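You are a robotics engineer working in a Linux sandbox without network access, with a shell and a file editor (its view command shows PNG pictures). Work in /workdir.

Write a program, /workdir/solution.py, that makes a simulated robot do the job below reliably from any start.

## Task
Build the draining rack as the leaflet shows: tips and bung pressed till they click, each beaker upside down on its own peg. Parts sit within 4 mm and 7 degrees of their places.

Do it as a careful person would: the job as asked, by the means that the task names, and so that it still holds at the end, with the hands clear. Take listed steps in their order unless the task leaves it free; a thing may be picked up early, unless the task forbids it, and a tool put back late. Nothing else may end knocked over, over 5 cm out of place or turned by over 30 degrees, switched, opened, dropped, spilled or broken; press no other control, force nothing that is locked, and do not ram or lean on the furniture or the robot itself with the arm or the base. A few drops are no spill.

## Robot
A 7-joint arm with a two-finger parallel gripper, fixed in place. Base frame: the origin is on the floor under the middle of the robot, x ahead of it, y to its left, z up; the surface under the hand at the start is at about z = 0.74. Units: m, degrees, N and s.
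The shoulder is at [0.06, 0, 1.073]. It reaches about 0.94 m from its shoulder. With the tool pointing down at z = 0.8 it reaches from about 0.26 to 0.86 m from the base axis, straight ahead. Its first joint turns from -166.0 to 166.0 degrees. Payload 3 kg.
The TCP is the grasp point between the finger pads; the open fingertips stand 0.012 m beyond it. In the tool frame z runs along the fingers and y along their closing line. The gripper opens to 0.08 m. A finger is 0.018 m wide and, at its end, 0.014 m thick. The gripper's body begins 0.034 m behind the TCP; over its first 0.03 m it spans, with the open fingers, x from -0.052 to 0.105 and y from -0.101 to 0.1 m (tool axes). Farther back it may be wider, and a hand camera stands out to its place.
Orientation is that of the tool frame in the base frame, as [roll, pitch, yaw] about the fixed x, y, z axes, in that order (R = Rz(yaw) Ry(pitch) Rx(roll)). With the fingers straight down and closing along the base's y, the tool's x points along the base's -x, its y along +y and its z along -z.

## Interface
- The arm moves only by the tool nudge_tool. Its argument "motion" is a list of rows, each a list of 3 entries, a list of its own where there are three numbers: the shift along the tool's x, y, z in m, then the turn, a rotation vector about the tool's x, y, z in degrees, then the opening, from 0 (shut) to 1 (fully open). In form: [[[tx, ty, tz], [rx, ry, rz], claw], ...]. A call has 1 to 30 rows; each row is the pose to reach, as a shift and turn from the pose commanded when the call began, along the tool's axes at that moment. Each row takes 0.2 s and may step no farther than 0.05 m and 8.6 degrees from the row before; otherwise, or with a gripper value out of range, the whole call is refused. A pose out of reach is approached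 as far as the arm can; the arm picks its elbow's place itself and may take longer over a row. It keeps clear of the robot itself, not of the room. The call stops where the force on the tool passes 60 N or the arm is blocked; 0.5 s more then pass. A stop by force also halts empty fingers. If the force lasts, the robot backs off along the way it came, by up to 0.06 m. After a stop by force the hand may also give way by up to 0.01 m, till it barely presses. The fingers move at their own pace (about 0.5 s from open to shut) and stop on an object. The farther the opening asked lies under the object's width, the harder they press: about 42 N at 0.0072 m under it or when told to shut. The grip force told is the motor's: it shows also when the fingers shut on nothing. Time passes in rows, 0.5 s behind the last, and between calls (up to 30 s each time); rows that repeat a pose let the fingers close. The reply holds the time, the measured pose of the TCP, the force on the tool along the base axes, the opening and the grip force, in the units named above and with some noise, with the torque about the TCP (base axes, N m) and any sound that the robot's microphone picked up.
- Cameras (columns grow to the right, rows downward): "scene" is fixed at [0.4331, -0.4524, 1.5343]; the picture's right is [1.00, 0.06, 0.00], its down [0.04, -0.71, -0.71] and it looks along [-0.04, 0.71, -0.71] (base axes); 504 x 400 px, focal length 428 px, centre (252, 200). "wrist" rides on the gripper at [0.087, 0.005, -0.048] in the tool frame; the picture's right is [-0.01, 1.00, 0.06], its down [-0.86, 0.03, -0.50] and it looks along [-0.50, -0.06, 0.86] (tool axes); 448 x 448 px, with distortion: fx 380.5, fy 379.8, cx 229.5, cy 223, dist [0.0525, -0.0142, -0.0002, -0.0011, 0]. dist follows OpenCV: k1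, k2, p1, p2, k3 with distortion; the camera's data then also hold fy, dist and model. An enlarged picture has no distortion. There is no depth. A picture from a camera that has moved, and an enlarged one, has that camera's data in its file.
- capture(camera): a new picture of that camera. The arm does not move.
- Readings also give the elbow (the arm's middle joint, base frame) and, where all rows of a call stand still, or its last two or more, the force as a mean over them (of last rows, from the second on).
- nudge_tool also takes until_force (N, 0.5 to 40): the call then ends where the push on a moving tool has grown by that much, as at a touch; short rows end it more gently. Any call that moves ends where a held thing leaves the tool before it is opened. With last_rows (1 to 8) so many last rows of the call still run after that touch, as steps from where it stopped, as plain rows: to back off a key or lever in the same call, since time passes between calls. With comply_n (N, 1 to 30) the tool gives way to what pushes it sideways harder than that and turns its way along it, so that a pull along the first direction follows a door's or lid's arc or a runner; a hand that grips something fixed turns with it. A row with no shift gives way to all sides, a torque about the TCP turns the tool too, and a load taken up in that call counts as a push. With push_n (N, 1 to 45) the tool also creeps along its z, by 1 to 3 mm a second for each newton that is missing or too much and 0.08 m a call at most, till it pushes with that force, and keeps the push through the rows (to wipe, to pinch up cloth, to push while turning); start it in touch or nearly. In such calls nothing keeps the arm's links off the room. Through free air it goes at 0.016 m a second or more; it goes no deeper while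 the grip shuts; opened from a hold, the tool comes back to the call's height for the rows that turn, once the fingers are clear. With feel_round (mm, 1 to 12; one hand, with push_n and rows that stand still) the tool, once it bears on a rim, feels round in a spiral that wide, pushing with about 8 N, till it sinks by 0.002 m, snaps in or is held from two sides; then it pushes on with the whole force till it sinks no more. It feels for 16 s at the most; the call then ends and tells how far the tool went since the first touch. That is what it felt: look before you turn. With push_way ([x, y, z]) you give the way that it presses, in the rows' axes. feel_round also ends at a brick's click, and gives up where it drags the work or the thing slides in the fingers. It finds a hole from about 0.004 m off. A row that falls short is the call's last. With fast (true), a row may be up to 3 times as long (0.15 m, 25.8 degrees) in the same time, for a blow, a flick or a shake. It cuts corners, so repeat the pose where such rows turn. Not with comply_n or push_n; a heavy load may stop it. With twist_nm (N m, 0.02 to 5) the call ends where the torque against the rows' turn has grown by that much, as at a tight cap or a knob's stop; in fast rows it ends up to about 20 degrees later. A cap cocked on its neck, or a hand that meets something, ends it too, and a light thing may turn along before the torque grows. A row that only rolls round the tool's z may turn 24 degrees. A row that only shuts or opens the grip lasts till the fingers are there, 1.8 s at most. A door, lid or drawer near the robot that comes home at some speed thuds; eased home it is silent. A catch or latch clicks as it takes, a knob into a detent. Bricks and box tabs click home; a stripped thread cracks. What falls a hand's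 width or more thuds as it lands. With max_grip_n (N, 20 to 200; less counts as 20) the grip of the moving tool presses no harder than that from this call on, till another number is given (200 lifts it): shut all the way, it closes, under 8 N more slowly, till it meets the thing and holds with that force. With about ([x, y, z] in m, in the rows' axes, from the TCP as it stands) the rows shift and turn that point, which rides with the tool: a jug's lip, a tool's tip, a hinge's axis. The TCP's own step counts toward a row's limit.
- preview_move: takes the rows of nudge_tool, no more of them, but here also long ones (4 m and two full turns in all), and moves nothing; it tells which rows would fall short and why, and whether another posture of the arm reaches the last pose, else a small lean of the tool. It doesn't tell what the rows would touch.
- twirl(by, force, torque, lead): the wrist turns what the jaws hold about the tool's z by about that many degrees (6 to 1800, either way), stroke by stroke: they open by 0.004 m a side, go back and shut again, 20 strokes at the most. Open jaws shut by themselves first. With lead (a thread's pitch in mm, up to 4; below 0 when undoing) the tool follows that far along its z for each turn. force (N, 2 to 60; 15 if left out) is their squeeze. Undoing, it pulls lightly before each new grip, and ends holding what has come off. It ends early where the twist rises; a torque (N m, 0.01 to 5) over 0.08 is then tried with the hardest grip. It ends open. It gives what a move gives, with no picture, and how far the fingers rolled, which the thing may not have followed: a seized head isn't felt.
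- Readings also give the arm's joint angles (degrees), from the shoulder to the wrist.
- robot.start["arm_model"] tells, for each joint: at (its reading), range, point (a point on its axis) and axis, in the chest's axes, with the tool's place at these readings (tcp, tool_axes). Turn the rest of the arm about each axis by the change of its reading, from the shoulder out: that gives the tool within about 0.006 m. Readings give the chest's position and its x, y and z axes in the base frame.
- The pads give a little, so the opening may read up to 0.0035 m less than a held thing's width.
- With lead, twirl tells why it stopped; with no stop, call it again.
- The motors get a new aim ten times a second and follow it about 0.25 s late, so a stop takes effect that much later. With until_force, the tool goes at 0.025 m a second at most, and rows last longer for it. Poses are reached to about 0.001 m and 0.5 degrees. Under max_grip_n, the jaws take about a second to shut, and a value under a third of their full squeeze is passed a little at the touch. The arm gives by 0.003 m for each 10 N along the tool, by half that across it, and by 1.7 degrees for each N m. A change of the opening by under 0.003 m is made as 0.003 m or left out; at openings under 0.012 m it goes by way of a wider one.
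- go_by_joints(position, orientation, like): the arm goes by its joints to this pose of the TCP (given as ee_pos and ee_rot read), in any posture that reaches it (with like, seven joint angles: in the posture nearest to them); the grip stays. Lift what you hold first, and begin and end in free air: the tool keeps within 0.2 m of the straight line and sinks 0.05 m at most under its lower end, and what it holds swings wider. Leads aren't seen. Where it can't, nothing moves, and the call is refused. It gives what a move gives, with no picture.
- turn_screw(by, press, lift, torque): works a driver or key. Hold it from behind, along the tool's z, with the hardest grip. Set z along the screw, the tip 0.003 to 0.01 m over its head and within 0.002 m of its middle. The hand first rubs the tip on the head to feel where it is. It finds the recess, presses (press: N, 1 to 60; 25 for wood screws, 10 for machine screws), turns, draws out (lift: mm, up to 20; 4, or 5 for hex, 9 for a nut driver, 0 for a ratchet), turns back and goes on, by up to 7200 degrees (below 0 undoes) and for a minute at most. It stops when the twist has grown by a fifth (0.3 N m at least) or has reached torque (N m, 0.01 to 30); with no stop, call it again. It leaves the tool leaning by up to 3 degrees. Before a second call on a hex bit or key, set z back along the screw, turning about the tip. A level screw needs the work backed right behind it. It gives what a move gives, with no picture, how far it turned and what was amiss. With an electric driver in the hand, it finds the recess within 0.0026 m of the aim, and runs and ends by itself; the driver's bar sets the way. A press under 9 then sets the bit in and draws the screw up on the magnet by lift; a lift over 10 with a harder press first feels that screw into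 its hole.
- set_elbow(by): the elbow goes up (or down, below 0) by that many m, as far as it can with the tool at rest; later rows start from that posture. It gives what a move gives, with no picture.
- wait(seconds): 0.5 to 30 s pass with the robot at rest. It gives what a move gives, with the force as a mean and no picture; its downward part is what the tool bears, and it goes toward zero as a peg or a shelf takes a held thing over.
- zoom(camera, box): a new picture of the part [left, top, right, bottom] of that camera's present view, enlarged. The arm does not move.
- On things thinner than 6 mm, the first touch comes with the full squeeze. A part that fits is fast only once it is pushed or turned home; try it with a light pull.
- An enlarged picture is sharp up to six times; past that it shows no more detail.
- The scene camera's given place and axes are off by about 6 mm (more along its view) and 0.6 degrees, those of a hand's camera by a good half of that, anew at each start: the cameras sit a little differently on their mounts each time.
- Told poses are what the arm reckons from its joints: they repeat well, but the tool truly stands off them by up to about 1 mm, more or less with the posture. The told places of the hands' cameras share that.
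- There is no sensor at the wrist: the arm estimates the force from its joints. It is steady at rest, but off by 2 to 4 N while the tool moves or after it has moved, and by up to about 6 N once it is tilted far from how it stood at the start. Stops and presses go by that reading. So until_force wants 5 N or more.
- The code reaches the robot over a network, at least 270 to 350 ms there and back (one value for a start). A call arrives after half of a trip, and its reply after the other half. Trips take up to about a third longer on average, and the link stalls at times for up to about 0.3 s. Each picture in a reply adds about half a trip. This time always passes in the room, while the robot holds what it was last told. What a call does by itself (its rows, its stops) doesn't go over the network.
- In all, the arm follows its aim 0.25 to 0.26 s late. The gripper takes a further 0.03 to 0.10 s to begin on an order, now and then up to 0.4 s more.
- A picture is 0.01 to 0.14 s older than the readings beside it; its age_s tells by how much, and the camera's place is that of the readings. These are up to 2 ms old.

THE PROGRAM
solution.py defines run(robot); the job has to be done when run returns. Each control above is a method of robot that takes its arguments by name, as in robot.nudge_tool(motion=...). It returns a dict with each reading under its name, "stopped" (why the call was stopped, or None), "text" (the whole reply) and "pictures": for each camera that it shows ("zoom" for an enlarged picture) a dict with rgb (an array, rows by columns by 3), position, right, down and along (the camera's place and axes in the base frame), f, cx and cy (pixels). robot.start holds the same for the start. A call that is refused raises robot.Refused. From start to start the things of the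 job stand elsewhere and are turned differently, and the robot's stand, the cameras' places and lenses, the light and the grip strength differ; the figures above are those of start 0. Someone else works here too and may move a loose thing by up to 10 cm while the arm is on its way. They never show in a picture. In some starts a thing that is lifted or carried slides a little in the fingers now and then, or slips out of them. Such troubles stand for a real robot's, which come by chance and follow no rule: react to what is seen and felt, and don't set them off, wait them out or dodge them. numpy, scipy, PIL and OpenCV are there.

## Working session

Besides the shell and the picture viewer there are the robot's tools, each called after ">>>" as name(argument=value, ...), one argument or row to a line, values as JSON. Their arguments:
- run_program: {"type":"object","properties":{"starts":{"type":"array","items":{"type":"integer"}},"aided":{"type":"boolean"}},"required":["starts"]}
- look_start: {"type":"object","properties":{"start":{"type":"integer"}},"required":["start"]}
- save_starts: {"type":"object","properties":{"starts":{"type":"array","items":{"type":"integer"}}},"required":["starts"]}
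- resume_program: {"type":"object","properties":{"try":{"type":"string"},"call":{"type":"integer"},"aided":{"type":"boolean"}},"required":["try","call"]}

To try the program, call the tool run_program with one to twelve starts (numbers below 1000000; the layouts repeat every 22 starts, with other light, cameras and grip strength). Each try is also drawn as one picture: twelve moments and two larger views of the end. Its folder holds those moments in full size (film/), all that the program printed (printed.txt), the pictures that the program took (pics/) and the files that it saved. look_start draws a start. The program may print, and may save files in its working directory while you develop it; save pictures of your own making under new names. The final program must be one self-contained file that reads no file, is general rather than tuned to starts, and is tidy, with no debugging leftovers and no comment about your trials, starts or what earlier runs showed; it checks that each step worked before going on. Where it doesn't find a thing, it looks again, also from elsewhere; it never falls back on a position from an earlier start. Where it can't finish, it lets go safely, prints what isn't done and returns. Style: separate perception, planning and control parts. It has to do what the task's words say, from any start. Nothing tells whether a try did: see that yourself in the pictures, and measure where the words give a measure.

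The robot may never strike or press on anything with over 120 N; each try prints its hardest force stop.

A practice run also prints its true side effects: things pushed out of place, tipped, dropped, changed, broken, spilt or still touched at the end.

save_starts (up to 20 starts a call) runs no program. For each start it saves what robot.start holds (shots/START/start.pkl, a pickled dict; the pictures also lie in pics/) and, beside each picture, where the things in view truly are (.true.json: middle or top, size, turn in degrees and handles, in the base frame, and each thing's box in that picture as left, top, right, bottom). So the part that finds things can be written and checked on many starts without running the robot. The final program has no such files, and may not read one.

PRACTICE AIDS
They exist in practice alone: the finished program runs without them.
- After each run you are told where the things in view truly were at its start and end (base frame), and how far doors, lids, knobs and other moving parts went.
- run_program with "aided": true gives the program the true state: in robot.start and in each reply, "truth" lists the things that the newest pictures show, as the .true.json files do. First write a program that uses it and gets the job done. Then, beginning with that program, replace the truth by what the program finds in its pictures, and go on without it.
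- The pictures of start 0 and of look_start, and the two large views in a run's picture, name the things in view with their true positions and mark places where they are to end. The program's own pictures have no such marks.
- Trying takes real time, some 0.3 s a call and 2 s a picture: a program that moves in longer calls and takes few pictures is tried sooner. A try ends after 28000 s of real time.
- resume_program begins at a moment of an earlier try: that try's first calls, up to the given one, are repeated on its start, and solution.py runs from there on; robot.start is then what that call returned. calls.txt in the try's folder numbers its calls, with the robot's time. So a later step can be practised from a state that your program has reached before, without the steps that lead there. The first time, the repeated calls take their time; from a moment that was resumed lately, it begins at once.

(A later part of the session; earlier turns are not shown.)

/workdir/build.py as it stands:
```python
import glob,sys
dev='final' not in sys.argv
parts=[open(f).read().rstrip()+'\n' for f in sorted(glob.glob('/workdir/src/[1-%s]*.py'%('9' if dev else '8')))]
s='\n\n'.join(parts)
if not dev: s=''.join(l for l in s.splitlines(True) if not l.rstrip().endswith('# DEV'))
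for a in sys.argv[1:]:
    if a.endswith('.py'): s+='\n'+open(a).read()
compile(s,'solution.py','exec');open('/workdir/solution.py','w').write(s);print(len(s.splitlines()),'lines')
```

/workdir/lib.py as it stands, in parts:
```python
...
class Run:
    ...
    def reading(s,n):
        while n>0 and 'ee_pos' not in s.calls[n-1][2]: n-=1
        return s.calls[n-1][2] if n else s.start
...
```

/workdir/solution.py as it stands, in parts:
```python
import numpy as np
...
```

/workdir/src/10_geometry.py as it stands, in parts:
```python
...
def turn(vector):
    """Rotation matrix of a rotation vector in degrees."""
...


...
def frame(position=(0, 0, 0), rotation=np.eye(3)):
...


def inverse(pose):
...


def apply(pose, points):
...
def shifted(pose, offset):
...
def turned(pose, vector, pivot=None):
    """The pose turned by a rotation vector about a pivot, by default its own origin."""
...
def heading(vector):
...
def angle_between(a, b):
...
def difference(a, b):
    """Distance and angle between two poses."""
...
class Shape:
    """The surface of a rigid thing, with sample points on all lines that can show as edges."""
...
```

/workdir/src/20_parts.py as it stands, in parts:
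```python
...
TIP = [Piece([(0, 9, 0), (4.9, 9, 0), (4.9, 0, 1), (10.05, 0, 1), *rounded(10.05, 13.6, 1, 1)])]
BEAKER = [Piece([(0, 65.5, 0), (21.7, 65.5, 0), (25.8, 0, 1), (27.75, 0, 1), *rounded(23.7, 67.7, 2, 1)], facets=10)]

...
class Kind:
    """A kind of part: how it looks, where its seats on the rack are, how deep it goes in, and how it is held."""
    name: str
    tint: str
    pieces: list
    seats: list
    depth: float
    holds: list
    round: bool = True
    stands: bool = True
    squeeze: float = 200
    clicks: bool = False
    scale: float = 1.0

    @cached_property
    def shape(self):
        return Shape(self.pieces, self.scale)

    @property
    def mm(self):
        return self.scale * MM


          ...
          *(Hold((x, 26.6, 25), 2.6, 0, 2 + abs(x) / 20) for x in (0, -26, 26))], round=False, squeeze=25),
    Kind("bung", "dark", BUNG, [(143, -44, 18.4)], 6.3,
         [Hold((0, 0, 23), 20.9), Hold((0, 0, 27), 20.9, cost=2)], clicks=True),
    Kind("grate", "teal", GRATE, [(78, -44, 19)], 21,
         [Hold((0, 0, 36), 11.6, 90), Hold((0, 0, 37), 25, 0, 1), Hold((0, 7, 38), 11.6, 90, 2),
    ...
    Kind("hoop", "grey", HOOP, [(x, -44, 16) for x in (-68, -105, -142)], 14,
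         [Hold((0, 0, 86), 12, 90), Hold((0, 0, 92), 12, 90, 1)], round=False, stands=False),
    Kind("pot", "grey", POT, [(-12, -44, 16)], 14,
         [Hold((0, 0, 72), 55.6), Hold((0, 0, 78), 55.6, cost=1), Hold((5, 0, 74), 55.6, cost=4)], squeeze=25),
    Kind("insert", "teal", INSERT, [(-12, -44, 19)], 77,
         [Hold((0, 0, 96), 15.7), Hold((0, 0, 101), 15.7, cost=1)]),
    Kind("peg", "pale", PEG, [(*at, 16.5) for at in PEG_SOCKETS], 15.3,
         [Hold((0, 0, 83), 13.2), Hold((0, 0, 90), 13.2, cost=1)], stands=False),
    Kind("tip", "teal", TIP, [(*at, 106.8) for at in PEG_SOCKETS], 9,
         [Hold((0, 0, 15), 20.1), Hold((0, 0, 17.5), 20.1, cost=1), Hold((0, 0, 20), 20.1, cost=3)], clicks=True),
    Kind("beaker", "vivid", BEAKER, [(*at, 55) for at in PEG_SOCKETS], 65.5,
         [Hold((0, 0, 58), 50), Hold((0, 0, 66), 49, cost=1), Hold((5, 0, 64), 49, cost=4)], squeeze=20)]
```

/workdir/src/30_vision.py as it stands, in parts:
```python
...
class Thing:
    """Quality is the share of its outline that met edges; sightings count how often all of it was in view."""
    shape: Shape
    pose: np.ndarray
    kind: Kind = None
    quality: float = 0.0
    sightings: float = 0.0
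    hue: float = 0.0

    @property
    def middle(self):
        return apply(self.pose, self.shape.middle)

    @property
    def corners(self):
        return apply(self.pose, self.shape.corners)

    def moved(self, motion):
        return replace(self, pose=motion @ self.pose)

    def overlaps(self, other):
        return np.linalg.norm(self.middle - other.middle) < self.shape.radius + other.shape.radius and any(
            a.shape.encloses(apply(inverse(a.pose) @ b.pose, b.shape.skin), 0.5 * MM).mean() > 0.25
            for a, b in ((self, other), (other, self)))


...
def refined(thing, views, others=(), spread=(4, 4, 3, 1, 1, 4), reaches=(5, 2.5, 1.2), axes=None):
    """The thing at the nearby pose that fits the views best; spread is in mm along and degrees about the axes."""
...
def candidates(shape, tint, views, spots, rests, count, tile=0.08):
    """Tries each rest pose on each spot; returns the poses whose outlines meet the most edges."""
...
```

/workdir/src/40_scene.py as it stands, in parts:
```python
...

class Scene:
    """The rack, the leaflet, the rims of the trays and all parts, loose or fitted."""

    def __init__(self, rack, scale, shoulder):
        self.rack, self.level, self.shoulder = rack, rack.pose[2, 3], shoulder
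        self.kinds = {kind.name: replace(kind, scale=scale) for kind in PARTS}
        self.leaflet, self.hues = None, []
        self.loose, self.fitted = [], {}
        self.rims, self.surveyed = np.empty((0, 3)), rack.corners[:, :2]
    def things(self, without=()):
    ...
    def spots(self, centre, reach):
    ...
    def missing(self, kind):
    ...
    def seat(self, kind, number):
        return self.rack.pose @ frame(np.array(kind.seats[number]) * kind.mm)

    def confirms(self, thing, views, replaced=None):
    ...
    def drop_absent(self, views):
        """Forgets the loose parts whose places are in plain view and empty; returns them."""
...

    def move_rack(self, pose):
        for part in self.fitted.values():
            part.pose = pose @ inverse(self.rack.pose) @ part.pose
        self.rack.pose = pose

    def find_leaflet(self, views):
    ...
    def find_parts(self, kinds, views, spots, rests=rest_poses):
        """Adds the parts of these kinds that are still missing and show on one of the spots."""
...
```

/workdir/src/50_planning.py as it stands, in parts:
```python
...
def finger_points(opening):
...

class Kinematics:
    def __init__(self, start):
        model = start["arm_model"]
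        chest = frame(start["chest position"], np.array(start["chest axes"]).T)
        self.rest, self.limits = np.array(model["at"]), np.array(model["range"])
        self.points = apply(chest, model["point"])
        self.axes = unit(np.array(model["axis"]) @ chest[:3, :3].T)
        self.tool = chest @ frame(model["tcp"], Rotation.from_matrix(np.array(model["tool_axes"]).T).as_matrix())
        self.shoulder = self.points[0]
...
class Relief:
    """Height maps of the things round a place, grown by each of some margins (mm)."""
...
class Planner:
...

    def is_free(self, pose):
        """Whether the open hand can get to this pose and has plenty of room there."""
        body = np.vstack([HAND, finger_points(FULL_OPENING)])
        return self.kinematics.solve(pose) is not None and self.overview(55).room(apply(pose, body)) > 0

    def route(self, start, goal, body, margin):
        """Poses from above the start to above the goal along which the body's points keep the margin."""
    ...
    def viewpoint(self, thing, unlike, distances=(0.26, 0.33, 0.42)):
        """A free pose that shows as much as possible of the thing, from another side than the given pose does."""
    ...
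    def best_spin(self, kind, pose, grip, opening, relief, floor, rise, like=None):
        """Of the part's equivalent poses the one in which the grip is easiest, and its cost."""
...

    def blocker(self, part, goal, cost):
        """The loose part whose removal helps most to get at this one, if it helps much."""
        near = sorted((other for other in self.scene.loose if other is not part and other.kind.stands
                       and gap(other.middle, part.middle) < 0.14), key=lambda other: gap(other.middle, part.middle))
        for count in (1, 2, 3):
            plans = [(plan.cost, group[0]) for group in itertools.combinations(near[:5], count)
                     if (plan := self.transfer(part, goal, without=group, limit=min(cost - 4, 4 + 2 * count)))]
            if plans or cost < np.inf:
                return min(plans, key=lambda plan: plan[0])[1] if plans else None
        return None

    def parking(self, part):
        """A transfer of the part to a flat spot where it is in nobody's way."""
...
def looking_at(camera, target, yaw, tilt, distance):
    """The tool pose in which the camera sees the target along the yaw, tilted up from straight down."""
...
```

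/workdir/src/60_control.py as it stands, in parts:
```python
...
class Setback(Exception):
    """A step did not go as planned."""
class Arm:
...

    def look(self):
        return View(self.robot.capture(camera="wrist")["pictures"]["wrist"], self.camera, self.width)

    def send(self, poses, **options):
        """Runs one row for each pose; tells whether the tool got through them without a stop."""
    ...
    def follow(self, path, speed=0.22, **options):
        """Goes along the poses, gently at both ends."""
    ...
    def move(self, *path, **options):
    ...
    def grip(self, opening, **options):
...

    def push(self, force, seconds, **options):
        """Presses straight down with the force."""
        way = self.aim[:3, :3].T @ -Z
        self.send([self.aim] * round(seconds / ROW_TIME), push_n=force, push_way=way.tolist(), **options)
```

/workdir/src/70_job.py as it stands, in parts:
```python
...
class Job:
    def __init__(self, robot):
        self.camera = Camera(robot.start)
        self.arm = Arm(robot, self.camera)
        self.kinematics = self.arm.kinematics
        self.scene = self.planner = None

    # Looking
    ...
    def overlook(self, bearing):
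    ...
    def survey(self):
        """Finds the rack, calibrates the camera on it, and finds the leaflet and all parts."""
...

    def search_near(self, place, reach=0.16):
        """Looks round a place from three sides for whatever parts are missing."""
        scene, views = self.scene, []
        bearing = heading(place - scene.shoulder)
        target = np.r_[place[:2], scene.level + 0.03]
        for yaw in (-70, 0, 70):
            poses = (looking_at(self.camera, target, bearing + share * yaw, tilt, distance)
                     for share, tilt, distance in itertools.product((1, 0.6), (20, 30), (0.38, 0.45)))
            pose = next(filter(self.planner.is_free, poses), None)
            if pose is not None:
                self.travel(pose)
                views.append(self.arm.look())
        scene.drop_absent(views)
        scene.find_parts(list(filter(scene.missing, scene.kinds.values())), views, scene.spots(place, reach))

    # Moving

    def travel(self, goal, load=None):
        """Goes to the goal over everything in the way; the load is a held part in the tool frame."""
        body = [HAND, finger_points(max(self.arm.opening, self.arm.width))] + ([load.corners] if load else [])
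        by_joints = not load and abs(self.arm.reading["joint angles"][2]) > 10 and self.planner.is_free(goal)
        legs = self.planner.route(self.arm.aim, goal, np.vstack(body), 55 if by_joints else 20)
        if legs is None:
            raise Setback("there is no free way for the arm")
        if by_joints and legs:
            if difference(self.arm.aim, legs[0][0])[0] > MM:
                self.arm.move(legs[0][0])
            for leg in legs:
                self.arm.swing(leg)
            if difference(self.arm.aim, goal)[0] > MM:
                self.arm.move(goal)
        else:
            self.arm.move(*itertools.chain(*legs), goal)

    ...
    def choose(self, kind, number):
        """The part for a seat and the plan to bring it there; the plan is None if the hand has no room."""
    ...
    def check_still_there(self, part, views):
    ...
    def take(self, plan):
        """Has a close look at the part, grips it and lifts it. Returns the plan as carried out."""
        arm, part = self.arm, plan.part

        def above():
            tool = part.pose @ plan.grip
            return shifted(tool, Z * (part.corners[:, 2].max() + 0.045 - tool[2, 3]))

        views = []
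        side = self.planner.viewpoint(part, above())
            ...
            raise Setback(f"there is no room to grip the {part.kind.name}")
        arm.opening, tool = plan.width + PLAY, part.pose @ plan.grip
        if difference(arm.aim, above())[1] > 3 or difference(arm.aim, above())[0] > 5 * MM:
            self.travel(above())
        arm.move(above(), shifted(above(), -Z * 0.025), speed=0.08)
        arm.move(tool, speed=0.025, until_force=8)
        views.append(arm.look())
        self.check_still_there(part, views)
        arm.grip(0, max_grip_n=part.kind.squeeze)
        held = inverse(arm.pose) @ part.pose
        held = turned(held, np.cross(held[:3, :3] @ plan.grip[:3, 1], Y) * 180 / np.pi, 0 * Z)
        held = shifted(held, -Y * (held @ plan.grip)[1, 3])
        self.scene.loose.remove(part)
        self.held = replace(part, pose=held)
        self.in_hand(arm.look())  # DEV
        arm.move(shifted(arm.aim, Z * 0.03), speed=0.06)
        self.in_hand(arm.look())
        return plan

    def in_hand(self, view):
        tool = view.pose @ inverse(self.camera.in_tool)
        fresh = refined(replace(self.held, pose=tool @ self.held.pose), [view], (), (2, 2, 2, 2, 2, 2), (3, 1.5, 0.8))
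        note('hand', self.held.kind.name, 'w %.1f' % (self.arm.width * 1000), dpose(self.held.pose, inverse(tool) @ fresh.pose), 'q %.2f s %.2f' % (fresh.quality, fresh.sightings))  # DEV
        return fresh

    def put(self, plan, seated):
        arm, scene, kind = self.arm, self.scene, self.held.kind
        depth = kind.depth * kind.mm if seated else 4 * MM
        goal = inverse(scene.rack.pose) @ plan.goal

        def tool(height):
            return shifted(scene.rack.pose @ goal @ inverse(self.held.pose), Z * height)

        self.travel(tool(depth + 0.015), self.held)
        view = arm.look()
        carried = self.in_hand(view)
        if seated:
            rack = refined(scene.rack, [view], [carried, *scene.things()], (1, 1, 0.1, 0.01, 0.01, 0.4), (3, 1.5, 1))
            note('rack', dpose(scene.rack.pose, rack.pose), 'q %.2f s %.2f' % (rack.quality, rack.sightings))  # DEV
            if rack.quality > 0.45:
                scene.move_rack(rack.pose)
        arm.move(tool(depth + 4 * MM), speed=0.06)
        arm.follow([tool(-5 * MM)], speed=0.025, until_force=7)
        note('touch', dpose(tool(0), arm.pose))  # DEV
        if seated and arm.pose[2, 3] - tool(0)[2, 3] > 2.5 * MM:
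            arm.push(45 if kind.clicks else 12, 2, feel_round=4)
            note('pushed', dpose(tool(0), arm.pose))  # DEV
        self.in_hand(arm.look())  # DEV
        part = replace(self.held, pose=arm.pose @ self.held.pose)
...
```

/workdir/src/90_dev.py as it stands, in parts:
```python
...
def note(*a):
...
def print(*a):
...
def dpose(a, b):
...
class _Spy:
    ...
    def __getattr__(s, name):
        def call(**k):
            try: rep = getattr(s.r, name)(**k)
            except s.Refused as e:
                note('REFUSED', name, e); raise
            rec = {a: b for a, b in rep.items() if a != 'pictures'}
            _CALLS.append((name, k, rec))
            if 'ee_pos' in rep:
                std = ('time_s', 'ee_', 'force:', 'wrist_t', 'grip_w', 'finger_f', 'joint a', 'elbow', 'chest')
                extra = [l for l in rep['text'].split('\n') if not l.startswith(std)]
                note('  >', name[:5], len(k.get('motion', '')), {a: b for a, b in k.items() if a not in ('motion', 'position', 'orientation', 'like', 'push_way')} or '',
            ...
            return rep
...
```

```bash
cd /workdir && cat > sub.py <<'E'
def sub(p,a,b):
    p='/workdir/src/'+p if not p.startswith('/') else p
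    import glob; p=glob.glob(p+'*')[0]
    s=open(p).read(); assert s.count(a)==1,(p,s.count(a),a); open(p,'w').write(s.replace(a,b))
def between(p,a,z,b):
    import glob; p=glob.glob('/workdir/src/'+p+'*')[0]
    s=open(p).read(); assert s.count(a)==1,(p,s.count(a),a); i=s.index(a); j=s.index(z,i+1) if z else len(s); open(p,'w').write(s[:i]+b+s[j:])
E
python3 - <<'E'
from sub import *
# ---- parts
sub('20','''    """A kind of part: how it looks, where its seats on the rack are, how deep it goes in, and how it is held."""''',
'''    """A kind of part: its looks, its seats on the rack, how deep it goes in, and how it is held and pressed (N)."""''')
sub('20','''    clicks: bool = False
''','''    press: float = 0
    clicks: bool = False
''')
sub('20','(143, -44, 18.4)','(143, -44, 18)')
sub('20','cost=2)], clicks=True)','cost=2)], press=54, clicks=True)')
sub('20','cost=3)], clicks=True)','cost=3)],\n         press=54, clicks=True)')
sub('20','[(78, -44, 19)]','[(78, -44, 19.8)]')
sub('20','[(-12, -44, 19)]','[(-12, -44, 19.8)]')
sub('20','round=False, stands=False)','round=False, stands=False, press=28)')
sub('20','cost=1)], stands=False)','cost=1)], stands=False, press=28)')
sub('20','[(*at, 55) for','[(*at, 56) for')
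sub('20','[(0, 65.5, 0), (21.7, 65.5, 0)','[(0, 64.4, 0), (21.7, 64.4, 0)')
sub('20','PEG_SOCKETS], 65.5,','PEG_SOCKETS], 64.4,')
# ---- scene
sub('40','''    def move_rack(self, pose):
        for part in self.fitted.values():
            part.pose = pose @ inverse(self.rack.pose) @ part.pose
        self.rack.pose = pose
''','''    def track_rack(self, views, guesses=(), held=()):
        """Follows the rack, which slides easily, with all that is on it; tells whether it was made out."""
        others = [*self.things([self.rack]), *held]
        starts = [(self.rack.pose, (3, 1.5, 1))] + [(pose, (12, 7, 4, 2, 1)) for pose in (self.rack.pose, *guesses)]
        fits = [refined(replace(self.rack, pose=pose), views, others, (3, 3, 0.5, 0.01, 0.01, 1), reaches)
                for pose, reaches in starts]
        best = max(fits, key=lambda thing: thing.quality)
        note('rack', dpose(self.rack.pose, best.pose), 'q %.2f s %.2f' % (best.quality, best.sightings))  # DEV
        if best.quality < 0.42:
            return False
        motion = best.pose @ inverse(self.rack.pose)
        for thing in (self.rack, *self.fitted.values()):
            thing.pose = motion @ thing.pose
        return True

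    def find_rack(self, views):
        """Finds the rack again after it has been moved."""
        rests = [frame(rotation=turn(Z * yaw) @ self.rack.pose[:3, :3]) for yaw in range(-40, 41, 2)]
        plain = Shape(RACK[:-5], self.kinds["peg"].scale, 2.5)
        return self.track_rack(views, candidates(plain, None, views, self.spots(self.rack.middle, 0.16), rests, 8))
''')
sub('40','''class Scene:''','''def track_held(held, view):
    """A held part, given in the tool frame, as the view shows it; it may have slid or swung between the pads."""
    tool = view.tool
    steady = refined(held.moved(tool), [view], (), (0.5, 0.6, 0.3, 0.4, 0.5, 0.6), (3, 1.5, 0.8), tool)
    slips = [frame(MM * np.array([x, 0, z]), turn(Y * swing))
             for x, z, swing in itertools.product((0, -5, 5), (0, 6), (0, -10, 10))]
    fits = [refined(held.moved(tool @ slip), [view], (), (3, 0.6, 3, 0.7, 5, 1), (5, 2.5, 1.2, 0.8), tool)
            for slip in slips]
    slid = max(fits, key=lambda thing: thing.quality)
    note('hand', held.kind.name, 'w %.1f' % (view.opening * 1000), *['| %s q %.2f' % (dpose(held.pose, inverse(tool) @ t.pose), t.quality) for t in (steady, slid)])  # DEV
    return (slid if slid.quality > steady.quality + 0.08 else steady).moved(inverse(tool))


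class Scene:''')
sub('40','''        return self.rack.pose @ frame(np.array(kind.seats[number]) * kind.mm)
''','''        """The pose that a part has to get; a tip's follows its peg."""
        if kind.name == "tip":
            height = kind.seats[number][2] - self.kinds["peg"].seats[number][2]
            return self.fitted["peg", number].pose @ frame(Z * height * kind.mm)
        return self.rack.pose @ frame(np.array(kind.seats[number]) * kind.mm)

    def sits(self, part, number):
        """Whether a part is in its seat, well within the tolerance."""
        seat = self.seat(part.kind, number)
        miss = np.linalg.norm(part.middle - apply(seat, part.shape.middle))
        return miss < 3.2 * MM and angle_between(part.pose[:3, 2], seat[:3, 2]) < 6
''')
# ---- control
between('60','''    def push(self, force, seconds, **options):''',None,'''    def feel_for_hole(self):
        """Rubs the held part on the rim under it till it sinks."""
        way = self.aim[:3, :3].T @ -Z
        self.send([self.aim] * 3, push_n=10, push_way=way.tolist(), feel_round=3)
        self.aim = self.pose

    def press(self, force, travel):
        """Bears straight down till the force or the travel is reached or it clicks; tells whether it clicked."""
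        rest = self.pose
        for _ in range(10):
            felt, moved = np.array(self.reading["force"]), (self.pose - rest)[:3, 3]
            if self.clicked or felt[2] > force - 3 or -moved[2] > travel:
                break
            relief = (0.1 * MM * felt - moved) * (1, 1, 0)
            goal = shifted(self.aim, relief - Z * min(0.33 * MM * (force - felt[2]), 9 * MM))
            self.send([between(self.aim, goal, share) for share in (1 / 3, 2 / 3, 1)])
            self.aim = self.pose if self.reading["stopped"] else goal
        clicked = self.clicked
        self.follow([frame(self.pose[:3, 3], self.aim[:3, :3])], speed=0.05)
        return clicked
''')
sub('60','''    def look(self):''','''    @property
    def clicked(self):
        return any(sound in self.reading.get("heard", "") for sound in ("snap", "click"))

    def look(self):''')
# ---- planner
sub('50','''    def blocker(self, part, goal, cost):''','''    def reorient(self, held, goal, width):
        """The equivalent of the goal that suits the way in which a part now sits in the hand, or None."""
        there = Relief(self.scene.things(), 0, goal[:3, 3])
        return self.best_spin(held.kind, goal, inverse(held.pose), width + PLAY, there, self.scene.level, 0.1)[1]

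    def blocker(self, part, goal, cost):''')
# ---- job
between('70','''        arm.grip(0, max_grip_n=part.kind.squeeze)''',None,'''        arm.grip(0, max_grip_n=part.kind.squeeze)
        if not -4.5 * MM < arm.width - plan.width < 2.5 * MM:
            arm.grip(max(arm.width, plan.width) + PLAY)
            raise Setback(f"the fingers didn't get hold of the {part.kind.name}")
        held = inverse(arm.pose) @ part.pose
        held = turned(held, np.degrees(np.cross(held[:3, :3] @ plan.grip[:3, 1], Y)), 0 * Z)
        self.held = replace(part, pose=shifted(held, -Y * (held @ plan.grip)[1, 3]))
        self.scene.loose.remove(part)
        self.plan = plan
        arm.move(shifted(arm.aim, Z * 0.03), speed=0.06)
        self.check_hold()

    def holds(self):
        return self.arm.width > max(self.plan.width - 5.5 * MM, 0.4 * MM)

    def check_hold(self):
        """Sees how the part sits in the hand now, and returns the view."""
        if not self.holds():
            raise Setback(f"the {self.held.kind.name} has slipped out of the fingers")
        view = self.arm.look()
        self.held = track_held(self.held, view)
        return view

    def bring_over_seat(self, number):
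        """Holds the part just over its seat, by sight; returns the tool's pose for when it is home."""
        arm, scene, kind = self.arm, self.scene, self.held.kind
        clearance = Z * (kind.depth * kind.mm + 0.015)
        spin = slant = None
        for _ in range(5):
            if slant is None or angle_between(slant, self.held.pose[:3, 2]) > 3:
                goal = self.planner.reorient(self.held, scene.seat(kind, number), self.plan.width)
                if goal is None:
                    raise Setback(f"the {kind.name} can't be fitted as it sits in the hand")
                spin, slant = inverse(scene.seat(kind, number)) @ goal, self.held.pose[:3, 2]
            self.travel(shifted(scene.seat(kind, number) @ spin @ inverse(self.held.pose), clearance))
            view = self.check_hold()
            carried = [self.held.moved(view.tool)]
            if not scene.track_rack([view], held=carried):
                self.find_rack()
                continue
            if kind.name == "tip":
                peg = scene.fitted["peg", number]
                was = peg.pose  # DEV
                peg.pose = refined(peg, [view], [*carried, *scene.things()], (0.3, 0.3, 0.2, 1, 1, 0.01), (4, 2, 1),
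                                   frame(peg.pose[:3, 3] + Z * 0.01)).pose
                note('peg', dpose(was, peg.pose), 'tilt %.1f' % angle_between(peg.pose[:3, 2], Z))  # DEV
            home = scene.seat(kind, number) @ spin @ inverse(self.held.pose)
            distance, angle = difference(shifted(home, clearance), arm.aim)
            if distance < 4 * MM and angle < 3:
                return home
        raise Setback(f"the {kind.name} can't be lined up with its seat")

    def insert(self, home):
        """Lowers the part into its seat and presses it home; tells whether it got there."""
        arm, kind = self.arm, self.held.kind
        depth = kind.depth * kind.mm

        def short():
            return arm.pose[2, 3] - home[2, 3]

        arm.move(shifted(home, Z * (depth + 6 * MM)), speed=0.06)
        arm.follow([shifted(home, -Z * 7 * MM)], speed=0.025, until_force=7)
        note('touch', dpose(home, arm.pose))  # DEV
        if not self.holds():
            return False
        if short() > max(depth - 2.5 * MM, 3 * MM) and kind.name != "tip":
            arm.feel_for_hole()
            note('felt', dpose(home, arm.pose))  # DEV
            if short() > depth - 2.5 * MM:
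                return False
        force = kind.press or 12 * (short() > 2 * MM)
        clicked = force and arm.press(force, short() + 4 * MM)
        note('pressed', dpose(home, arm.pose), clicked)  # DEV
        return clicked if kind.clicks else abs(short()) < 2.5 * MM

    def let_go(self):
        """Opens the fingers and lifts the hand clear; returns the part where it was left."""
        arm, part = self.arm, self.held.moved(self.arm.pose)
        arm.grip(self.plan.width + PLAY)
        self.held = None
        self.scene.loose.append(part)
        arm.move(shifted(arm.aim, Z * max(part.corners[:, 2].max() + 0.05 - arm.aim[2, 3], 0.03)), speed=0.08)
        return part

    def set_down(self, goal):
        """Stands the held part on the table, or back in its holder."""
        for _ in range(3):
            self.travel(shifted(goal @ inverse(self.held.pose), Z * 0.025))
            self.check_hold()
            if difference(shifted(goal @ inverse(self.held.pose), Z * 0.025), self.arm.aim)[0] < 2 * MM:
                break
        self.arm.follow([shifted(goal @ inverse(self.held.pose), Z * rise) for rise in (0.02, -0.012)],
                        speed=0.025, until_force=6)
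        self.inspect(self.let_go())

    def inspect(self, part):
        views = [self.arm.look()]
        side = self.planner.viewpoint(part, self.arm.aim)
        if side is not None:
            self.travel(side)
            views.append(self.arm.look())
        if gap(part.middle, self.scene.rack.middle) < 0.18:
            self.scene.track_rack(views)
        self.check_still_there(part, views)

    def fit_part(self, kind, number):
        scene = self.scene
        if scene.missing(kind):
            self.search_everywhere()
        if scene.missing(kind):
            raise Setback(f"a {kind.name} is nowhere to be seen")
        part, plan = self.choose(kind, number)
        for _ in range(4):
            if plan and plan.cost < 7:
                break
            blocker = self.planner.blocker(part, scene.seat(kind, number), plan.cost if plan else np.inf)
            aside = blocker and self.planner.parking(blocker)
            if not aside:
                break
            self.take(aside)
            self.set_down(self.plan.goal)
            part, plan = self.choose(kind, number)
        if not plan:
            raise Setback(f"there is no room to grip the {kind.name}")
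        self.take(plan)
        for _ in range(4):
            home = self.bring_over_seat(number)
            if self.insert(home):
                break
            self.arm.move(shifted(self.arm.pose, Z * (kind.depth * kind.mm + 0.015)), speed=0.04)
            self.check_hold()
        else:
            raise Setback(f"the {kind.name} doesn't go home")
        part = self.let_go()
        self.inspect(part)
        note('SEATED', kind.name, number, scene.sits(part, number), 'q %.2f' % part.quality, (inverse(scene.seat(kind, number)) @ part.pose)[:3, 3] * 1000, 'tilt %.1f' % angle_between(part.pose[:3, 2], Z))  # DEV
        if not scene.sits(part, number):
            raise Setback(f"the {kind.name} doesn't sit right")
        scene.loose.remove(part)
        scene.fitted[kind.name, number] = part

    def recover(self):
        """Frees the hand after a setback, and looks for what has gone astray."""
        arm = self.arm
        if self.held and not self.holds():
            self.lost.append(self.held.moved(arm.pose))
            self.held = None
        arm.move(shifted(arm.pose, Z * 0.04), speed=0.06)
        if self.held:
            self.set_down(self.plan.part.pose)
        while self.lost:
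            self.search_near(self.lost.pop().middle)

    def run(self):
        self.survey()
        for kind in self.scene.kinds.values():
            for number in range(len(kind.seats)):
                for attempt in range(4):
                    try:
                        if attempt:
                            self.recover()
                        self.fit_part(kind, number)
                        break
                    except Setback as setback:
                        print(f"{kind.name} {number + 1}: {setback}")
                else:
                    return


def run(robot):
    Job(robot).run()
''')
sub('70','''        self.scene = self.planner = None
''','''        self.scene = self.planner = self.held = self.plan = None
        self.lost = []
''')
sub('70','''grips it and lifts it. Returns the plan as carried out."""''','''grips it and lifts it."""''')
sub('70','''    def travel(self, goal, load=None):
        """Goes to the goal over everything in the way; the load is a held part in the tool frame."""
''','''    def travel(self, goal):
        """Goes to the goal over everything in the way."""
        load = self.held
''')
between('70','''    def search_near(self, place, reach=0.16):''','''    # Moving''','''    def look_round(self, place):
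        """Views of a place from up to three sides."""
        views, bearing = [], heading(place - self.scene.shoulder)
        target = np.r_[place[:2], self.scene.level + 0.03]
        for yaw in (-70, 0, 70):
            poses = (looking_at(self.camera, target, bearing + share * yaw, tilt, distance)
                     for share, tilt, distance in itertools.product((1, 0.6), (20, 30), (0.38, 0.45, 0.52)))
            pose = next((pose for pose in poses if self.planner.is_free(pose, self.held)), None)
            if pose is not None:
                self.travel(pose)
                views.append(self.arm.look())
        return views

    def search_near(self, place, reach=0.16):
        """Looks round a place for whatever parts are missing."""
        scene, views = self.scene, self.look_round(place)
        scene.drop_absent(views)
        scene.find_parts(list(filter(scene.missing, scene.kinds.values())), views, scene.spots(place, reach))

    def search_everywhere(self):
        scene = self.scene
        bearing = heading(scene.rack.middle - scene.shoulder)
        self.travel(looking_at(self.camera, scene.rack.middle, bearing, 10, 0.48))
        self.arm.grip(FULL_OPENING)
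        views = self.overlook(bearing)
        scene.drop_absent(views)
        scene.find_parts(list(filter(scene.missing, scene.kinds.values())), views, scene.spots(scene.rack.middle, 0.65))

    def find_rack(self):
        if not self.scene.find_rack(self.look_round(self.scene.rack.middle)):
            raise Setback("the rack's base can't be made out")

''')
sub('50','''    def is_free(self, pose):
        """Whether the open hand can get to this pose and has plenty of room there."""
        body = np.vstack([HAND, finger_points(FULL_OPENING)])
''','''    def is_free(self, pose, held=None):
        """Whether the hand can get to this pose and has plenty of room there."""
        body = body_points(FULL_OPENING, held)
''')
sub('50','''        body = np.vstack([HAND, finger_points(FULL_OPENING)])
''','''        body = body_points(FULL_OPENING)
''')
sub('50','''class Kinematics:''','''def body_points(opening, held=None):
    """Points on the hand, on the fingers and on what they hold, in the tool frame."""
    load = [held.corners, apply(held.pose, held.shape.skin)] if held else []
    return np.vstack([HAND, finger_points(opening), *load])


class Kinematics:''')
between('70','''        load = self.held
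''','''        if legs is None:''','''        body = body_points(max(self.arm.opening, self.arm.width), self.held)
        by_joints = not self.held and abs(self.arm.reading["joint angles"][2]) > 10 and self.planner.is_free(goal)
        legs = self.planner.route(self.arm.aim, goal, body, 55 if by_joints else 20)
''')
sub('90',"'elbow', 'chest')","'elbow', 'chest', 'joints allow', 'mean force')")
sub('90',"extra = [l for l","extra = [l.split('; the commanded')[0].replace('the force on the tool changed by as much as was asked', 'TOUCH') for l")
E
python3 build.py
```

```text
1621 lines
```

>>> run_program(
  starts=[1,2,3,4,5,6],
  aided=true,
)

```text
start 1: the program ran to its end; ended at 602 s after 228 calls; force stops 0; side effects: rack bung is still touched; picture: runs/012_start1/film.png
truly, at the start (base frame, m): rack base middle [0.467, 0.45, 0.753], turned -49.0 degrees; plate hoop middle [0.569, 0.239, 0.786], turned -39.0 degrees; plate hoop middle [0.606, 0.209, 0.786], turned -39.0 degrees; plate hoop middle [0.643, 0.178, 0.786], turned -39.0 degrees; cup peg middle [0.647, 0.284, 0.789], turned -6.0 degrees; red beaker middle [0.278, 0.721, 0.774], turned -18.0 degrees; cup peg middle [0.674, 0.258, 0.79], turned -39.0 degrees; yellow beaker middle [0.379, 0.766, 0.774], turned 4.0 degrees; cup peg middle [0.718, 0.222, 0.79], turned -39.0 degrees; blue beaker middle [0.36, 0.689, 0.774], turned 26.0 degrees; cup peg middle [0.748, 0.17, 0.789], turned 28.0 degrees; green beaker middle [0.224, 0.782, 0.774], turned 81.0 degrees; chopstick pot middle [0.243, 0.849, 0.78], turned -84.0 degrees; pot insert middle [0.68, 0.143, 0.791], turned -64.0 degrees; sponge dish middle [0.543, 0.143, 0.753], turned -129.0 degrees; dish grate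 middle [0.625, 0.07, 0.759], turned -153.0 degrees
truly, at the end (base frame, m): rack base middle [0.473, 0.451, 0.753], turned -49.0 degrees; plate hoop middle [0.569, 0.239, 0.786], turned -39.0 degrees; plate hoop middle [0.606, 0.209, 0.786], turned -39.0 degrees; plate hoop middle [0.643, 0.178, 0.786], turned -39.0 degrees; cup peg middle [0.647, 0.284, 0.789], turned -6.0 degrees; red beaker middle [0.275, 0.438, 0.77], turned -19.0 degrees; cup peg middle [0.674, 0.258, 0.79], turned -39.0 degrees; cup peg middle [0.718, 0.222, 0.79], turned -39.0 degrees; blue beaker middle [0.36, 0.689, 0.774], turned 26.0 degrees; cup peg middle [0.748, 0.17, 0.789], turned 28.0 degrees; green beaker middle [0.224, 0.782, 0.774], turned 81.0 degrees; chopstick pot middle [0.243, 0.849, 0.78], turned -84.0 degrees; pot insert middle [0.68, 0.143, 0.791], turned -64.0 degrees; sponge dish middle [0.49, 0.368, 0.765], turned 131.0 degrees; dish grate middle [0.625, 0.07, 0.759], turned -153.0 degrees; peg tip middle [0.19, 0.678, 0.748], turned 150.0 degrees
bung 1: the beaker is no longer where it was
bung 1: the bung doesn't go home
bung 1: the bung doesn't go home
bung 1: the bung doesn't go home
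real 696 s, cpu 66 s, 228 calls

start 2: the program ran to its end; ended at 517 s after 243 calls; force stops 0; side effects: rack bung is still touched; picture: runs/012_start2/film.png
truly, at the start (base frame, m): rack base middle [0.561, 0.234, 0.746], turned -165.0 degrees; plate hoop middle [0.664, -0.07, 0.78], turned -91.0 degrees; plate hoop middle [0.663, -0.119, 0.78], turned -91.0 degrees; plate hoop middle [0.662, -0.169, 0.78], turned -91.0 degrees; cup peg middle [0.759, -0.101, 0.784], turned 81.0 degrees; yellow beaker middle [0.639, 0.509, 0.768], turned 110.0 degrees; cup peg middle [0.747, -0.142, 0.785], turned -91.0 degrees; green beaker middle [0.617, 0.431, 0.768], turned -179.0 degrees; cup peg middle [0.746, -0.177, 0.784], turned -107.0 degrees; blue beaker middle [0.709, 0.604, 0.764], turned -36.0 degrees; cup peg middle [0.735, -0.237, 0.784], turned 107.0 degrees; red beaker middle [0.537, 0.577, 0.768], turned 0.0 degrees; chopstick pot middle [0.389, 0.546, 0.77], turned -107.0 degrees; pot insert middle [0.672, -0.222, 0.786], turned -11.0 degrees; sponge dish middle [0.566, -0.097, 0.746], turned 8.0 degrees; dish grate middle [0.553, -0.231, 0.752], turned -91.0 degrees
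truly, at the end (base frame, m): rack base middle [0.561, 0.233, 0.746], turned -164.0 degrees; plate hoop middle [0.664, -0.069, 0.78], turned -91.0 degrees; plate hoop middle [0.663, -0.119, 0.78], turned -91.0 degrees; plate hoop middle [0.662, -0.169, 0.78], turned -91.0 degrees; cup peg middle [0.759, -0.101, 0.784], turned 81.0 degrees; yellow beaker middle [0.639, 0.509, 0.768], turned 110.0 degrees; cup peg middle [0.747, -0.142, 0.785], turned -91.0 degrees; green beaker middle [0.617, 0.431, 0.768], turned -179.0 degrees; cup peg middle [0.746, -0.177, 0.784], turned -107.0 degrees; blue beaker middle [0.709, 0.604, 0.764], turned -36.0 degrees; cup peg middle [0.735, -0.237, 0.784], turned 107.0 degrees; red beaker middle [0.537, 0.577, 0.768], turned 0.0 degrees; chopstick pot middle [0.389, 0.546, 0.77], turned -107.0 degrees; pot insert middle [0.672, -0.222, 0.786], turned -11.0 degrees; sponge dish middle [0.475, 0.254, 0.758], turned 16.0 degrees; peg tip middle [0.575, 0.465, 0.741], turned -17.0 degrees
bung 1: the bung doesn't go home
bung 1: the bung doesn't go home
bung 1: the bung doesn't go home
bung 1: the bung doesn't go home
real 591 s, cpu 55 s, 243 calls

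start 3: the program ran to its end; ended at 749 s after 405 calls; force stops 0; side effects: none; picture: runs/012_start3/film.png
truly, at the start (base frame, m): rack base middle [0.538, -0.036, 0.763], turned -100.0 degrees; plate hoop middle [0.504, -0.267, 0.794], turned -84.0 degrees; plate hoop middle [0.51, -0.314, 0.794], turned -84.0 degrees; plate hoop middle [0.515, -0.36, 0.794], turned -84.0 degrees; cup peg middle [0.58, -0.287, 0.798], turned 59.0 degrees; red beaker middle [0.704, 0.411, 0.784], turned -130.0 degrees; cup peg middle [0.568, -0.334, 0.798], turned 110.0 degrees; yellow beaker middle [0.62, 0.381, 0.784], turned 131.0 degrees; cup peg middle [0.614, -0.367, 0.798], turned 98.0 degrees; blue beaker middle [0.799, 0.314, 0.779], turned -57.0 degrees; cup peg middle [0.627, -0.425, 0.798], turned -16.0 degrees; green beaker middle [0.586, 0.295, 0.784], turned -120.0 degrees; chopstick pot middle [0.527, 0.238, 0.789], turned -76.0 degrees; pot insert middle [0.55, -0.45, 0.8], turned 110.0 degrees; sponge dish middle [0.429, -0.296, 0.763], turned -85.0 degrees; dish grate middle [0.42, -0.461, 0.768], turned 9.0 degrees
truly, at the end (base frame, m): rack base middle [0.539, -0.036, 0.763], turned -100.0 degrees; plate hoop middle [0.51, 0.034, 0.806], turned -101.0 degrees; plate hoop middle [0.516, 0.068, 0.806], turned -101.0 degrees; plate hoop middle [0.522, 0.102, 0.806], turned -100.0 degrees; cup peg middle [0.602, 0.065, 0.81], turned 103.0 degrees; red beaker middle [0.704, 0.411, 0.784], turned -130.0 degrees; cup peg middle [0.584, -0.009, 0.811], turned 146.0 degrees; yellow beaker middle [0.62, 0.381, 0.784], turned 131.0 degrees; cup peg middle [0.576, -0.079, 0.81], turned 112.0 degrees; blue beaker middle [0.799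, 0.314, 0.779], turned -57.0 degrees; cup peg middle [0.563, -0.151, 0.81], turned 6.0 degrees; green beaker middle [0.586, 0.295, 0.784], turned -120.0 degrees; chopstick pot middle [0.5, -0.017, 0.8], turned -75.0 degrees; pot insert middle [0.5, -0.018, 0.815], turned 151.0 degrees; sponge dish middle [0.486, -0.1, 0.774], turned -100.0 degrees; dish grate middle [0.486, -0.101, 0.783], turned 80.0 degrees
tip 2: the tip doesn't sit right
tip 2: the tip doesn't sit right
tip 2: the rack's base can't be made out
tip 2: the tip is no longer where it was
real 809 s, cpu 83 s, 405 calls

start 4: the program ran to its end; ended at 768 s after 422 calls; force stops 0; side effects: none; picture: runs/012_start4/film.png
truly, at the start (base frame, m): rack base middle [0.535, 0.122, 0.762], turned -87.0 degrees; plate hoop middle [0.539, -0.111, 0.797], turned -78.0 degrees; plate hoop middle [0.549, -0.161, 0.797], turned -78.0 degrees; plate hoop middle [0.56, -0.212, 0.797], turned -78.0 degrees; cup peg middle [0.643, -0.08, 0.801], turned -116.0 degrees; yellow beaker middle [0.62, 0.377, 0.785], turned 139.0 degrees; cup peg middle [0.639, -0.165, 0.802], turned -78.0 degrees; red beaker middle [0.73, 0.556, 0.781], turned 161.0 degrees; cup peg middle [0.652, -0.226, 0.802], turned -78.0 degrees; green beaker middle [0.632, 0.51, 0.785], turned -46.0 degrees; cup peg middle [0.647, -0.262, 0.801], turned -179.0 degrees; blue beaker middle [0.533, 0.52, 0.785], turned -64.0 degrees; chopstick pot middle [0.53, 0.42, 0.791], turned 164.0 degrees; pot insert middle [0.566, -0.273, 0.803], turned 66.0 degrees; sponge dish middle [0.442, -0.169, 0.762], turned -112.0 degrees; dish grate middle [0.449, -0.264, 0.768], turned 9.0 degrees
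truly, at the end (base frame, m): rack base middle [0.535, 0.123, 0.762], turned -87.0 degrees; plate hoop middle [0.487, 0.19, 0.81], turned -89.0 degrees; plate hoop middle [0.485, 0.229, 0.81], turned -87.0 degrees; plate hoop middle [0.483, 0.267, 0.81], turned -87.0 degrees; cup peg middle [0.579, 0.245, 0.822], turned -72.0 degrees; yellow beaker middle [0.62, 0.377, 0.785], turned 139.0 degrees; cup peg middle [0.581, 0.165, 0.814], turned 21.0 degrees; red beaker middle [0.73, 0.556, 0.781], turned 161.0 degrees; cup peg middle [0.585, 0.085, 0.814], turned 76.0 degrees; green beaker middle [0.632, 0.51, 0.785], turned -46.0 degrees; cup peg middle [0.589, 0.004, 0.814], turned -154.0 degrees; blue beaker middle [0.533, 0.52, 0.785], turned -64.0 degrees; chopstick pot middle [0.49, 0.132, 0.803], turned 152.0 degrees; pot insert middle [0.489, 0.133, 0.819], turned 108.0 degrees; sponge dish middle [0.495, 0.039, 0.775], turned 93.0 degrees; dish grate middle [0.495, 0.039, 0.785], turned 93.0 degrees
tip 1: the tip doesn't sit right
tip 1: the tip doesn't go home
tip 1: the tip is no longer where it was
tip 1: the tip is no longer where it was
real 840 s, cpu 82 s, 422 calls

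start 5: the program ran to its end; ended at 965 s after 519 calls; force stops 1, the hardest at 66 N; side effects: rack tip2 is still touched; picture: runs/012_start5/film.png
truly, at the start (base frame, m): rack base middle [0.548, 0.336, 0.751], turned -51.0 degrees; plate hoop middle [0.635, 0.134, 0.785], turned -57.0 degrees; plate hoop middle [0.662, 0.092, 0.785], turned -57.0 degrees; plate hoop middle [0.689, 0.05, 0.785], turned -57.0 degrees; cup peg middle [0.695, 0.155, 0.788], turned 123.0 degrees; red beaker middle [0.381, 0.644, 0.773], turned -7.0 degrees; cup peg middle [0.734, 0.136, 0.788], turned 45.0 degrees; blue beaker middle [0.443, 0.79, 0.769], turned -42.0 degrees; cup peg middle [0.777, 0.069, 0.789], turned -57.0 degrees; yellow beaker middle [0.226, 0.5, 0.769], turned 116.0 degrees; cup peg middle [0.793, 0.035, 0.788], turned -13.0 degrees; green beaker middle [0.365, 0.496, 0.773], turned -147.0 degrees; chopstick pot middle [0.482, 0.578, 0.779], turned -89.0 degrees; pot insert middle [0.728, -0.001, 0.79], turned -61.0 degrees; sponge dish middle [0.567, 0.056, 0.751], turned 14.0 degrees; dish grate middle [0.652, -0.048, 0.757], turned -31.0 degrees
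truly, at the end (base frame, m): rack base middle [0.549, 0.337, 0.751], turned -51.0 degrees; plate hoop middle [0.472, 0.361, 0.797], turned -51.0 degrees; plate hoop middle [0.448, 0.39, 0.797], turned -51.0 degrees; plate hoop middle [0.425, 0.418, 0.797], turned 130.0 degrees; cup peg middle [0.576, 0.26, 0.999], turned -167.0 degrees; red beaker middle [0.381, 0.644, 0.773], turned -7.0 degrees; cup peg middle [0.56, 0.396, 0.801], turned 70.0 degrees; blue beaker middle [0.443, 0.79, 0.769], turned -42.0 degrees; cup peg middle [0.609, 0.336, 0.801], turned -6.0 degrees; yellow beaker middle [0.226, 0.5, 0.769], turned 116.0 degrees; cup peg middle [0.659, 0.276, 0.801], turned 16.0 degrees; green beaker middle [0.374, 0.332, 0.769], turned -156.0 degrees; chopstick pot middle [0.508, 0.318, 0.791], turned -59.0 degrees; pot insert middle [0.508, 0.318, 0.806], turned -23.0 degrees; sponge dish middle [0.565, 0.249, 0.763], turned -51.0 degrees; dish grate middle [0.565, 0.249, 0.773], turned -50.0 degrees
dish 1: the arm was stopped: stopped in row 5: the held thing left the tool; the commanded pose is now the measured one
peg 2: the arm was stopped: stopped in row 5: the held thing left the tool; the commanded pose is now the measured one
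tip 1: the tip doesn't sit right
tip 1: the rack's base can't be made out
tip 1: the rack's base can't be made out
tip 1: the rack's base can't be made out
real 1101 s, cpu 102 s, 519 calls

start 6: the program ran to its end; ended at 847 s after 463 calls; force stops 1, the hardest at 62 N; side effects: none; picture: runs/012_start6/film.png
truly, at the start (base frame, m): rack base middle [0.458, 0.292, 0.753], turned -159.0 degrees; plate hoop middle [0.629, 0.164, 0.786], turned -57.0 degrees; plate hoop middle [0.655, 0.124, 0.786], turned -57.0 degrees; plate hoop middle [0.682, 0.084, 0.786], turned -57.0 degrees; cup peg middle [0.703, 0.199, 0.79], turned -57.0 degrees; green beaker middle [0.224, 0.544, 0.775], turned -141.0 degrees; cup peg middle [0.735, 0.151, 0.79], turned -57.0 degrees; red beaker middle [0.223, 0.644, 0.775], turned -136.0 degrees; cup peg middle [0.776, 0.126, 0.789], turned 114.0 degrees; blue beaker middle [0.366, 0.762, 0.771], turned 58.0 degrees; cup peg middle [0.797, 0.054, 0.79], turned -57.0 degrees; yellow beaker middle [0.11, 0.541, 0.771], turned -77.0 degrees; chopstick pot middle [0.274, 0.705, 0.78], turned -25.0 degrees; pot insert middle [0.689, -0.01, 0.791], turned -58.0 degrees; sponge dish middle [0.564, 0.064, 0.753], turned -75.0 degrees; dish grate middle [0.613, -0.045, 0.759], turned -56.0 degrees
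truly, at the end (base frame, m): rack base middle [0.459, 0.293, 0.753], turned -159.0 degrees; plate hoop middle [0.505, 0.356, 0.798], turned 21.0 degrees; plate hoop middle [0.539, 0.369, 0.798], turned 20.0 degrees; plate hoop middle [0.571, 0.382, 0.798], turned 20.0 degrees; cup peg middle [0.58, 0.293, 0.802], turned -49.0 degrees; green beaker middle [0.229, 0.371, 0.771], turned -151.0 degrees; cup peg middle [0.51, 0.265, 0.802], turned -7.0 degrees; red beaker middle [0.223, 0.644, 0.775], turned -136.0 degrees; cup peg middle [0.44, 0.238, 0.802], turned 139.0 degrees; blue beaker middle [0.366, 0.762, 0.771], turned 58.0 degrees; cup peg middle [0.371, 0.212, 0.802], turned -25.0 degrees; yellow beaker middle [0.11, 0.541, 0.771], turned -77.0 degrees; chopstick pot middle [0.456, 0.337, 0.792], turned -105.0 degrees; pot insert middle [0.455, 0.337, 0.807], turned -18.0 degrees; sponge dish middle [0.375, 0.306, 0.765], turned -159.0 degrees; dish grate middle [0.374, 0.305, 0.774], turned 21.0 degrees
dish 1: the dish is no longer where it was
tip 3: the tip doesn't sit right
tip 3: the rack's base can't be made out
tip 3: the arm was stopped: stopped in row 3: the force on the tool passed its limit at 62 N (the readings are from after the stop); the commanded pose is now the measured one
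tip 3: the tip is no longer where it was
real 932 s, cpu 90 s, 463 calls
```

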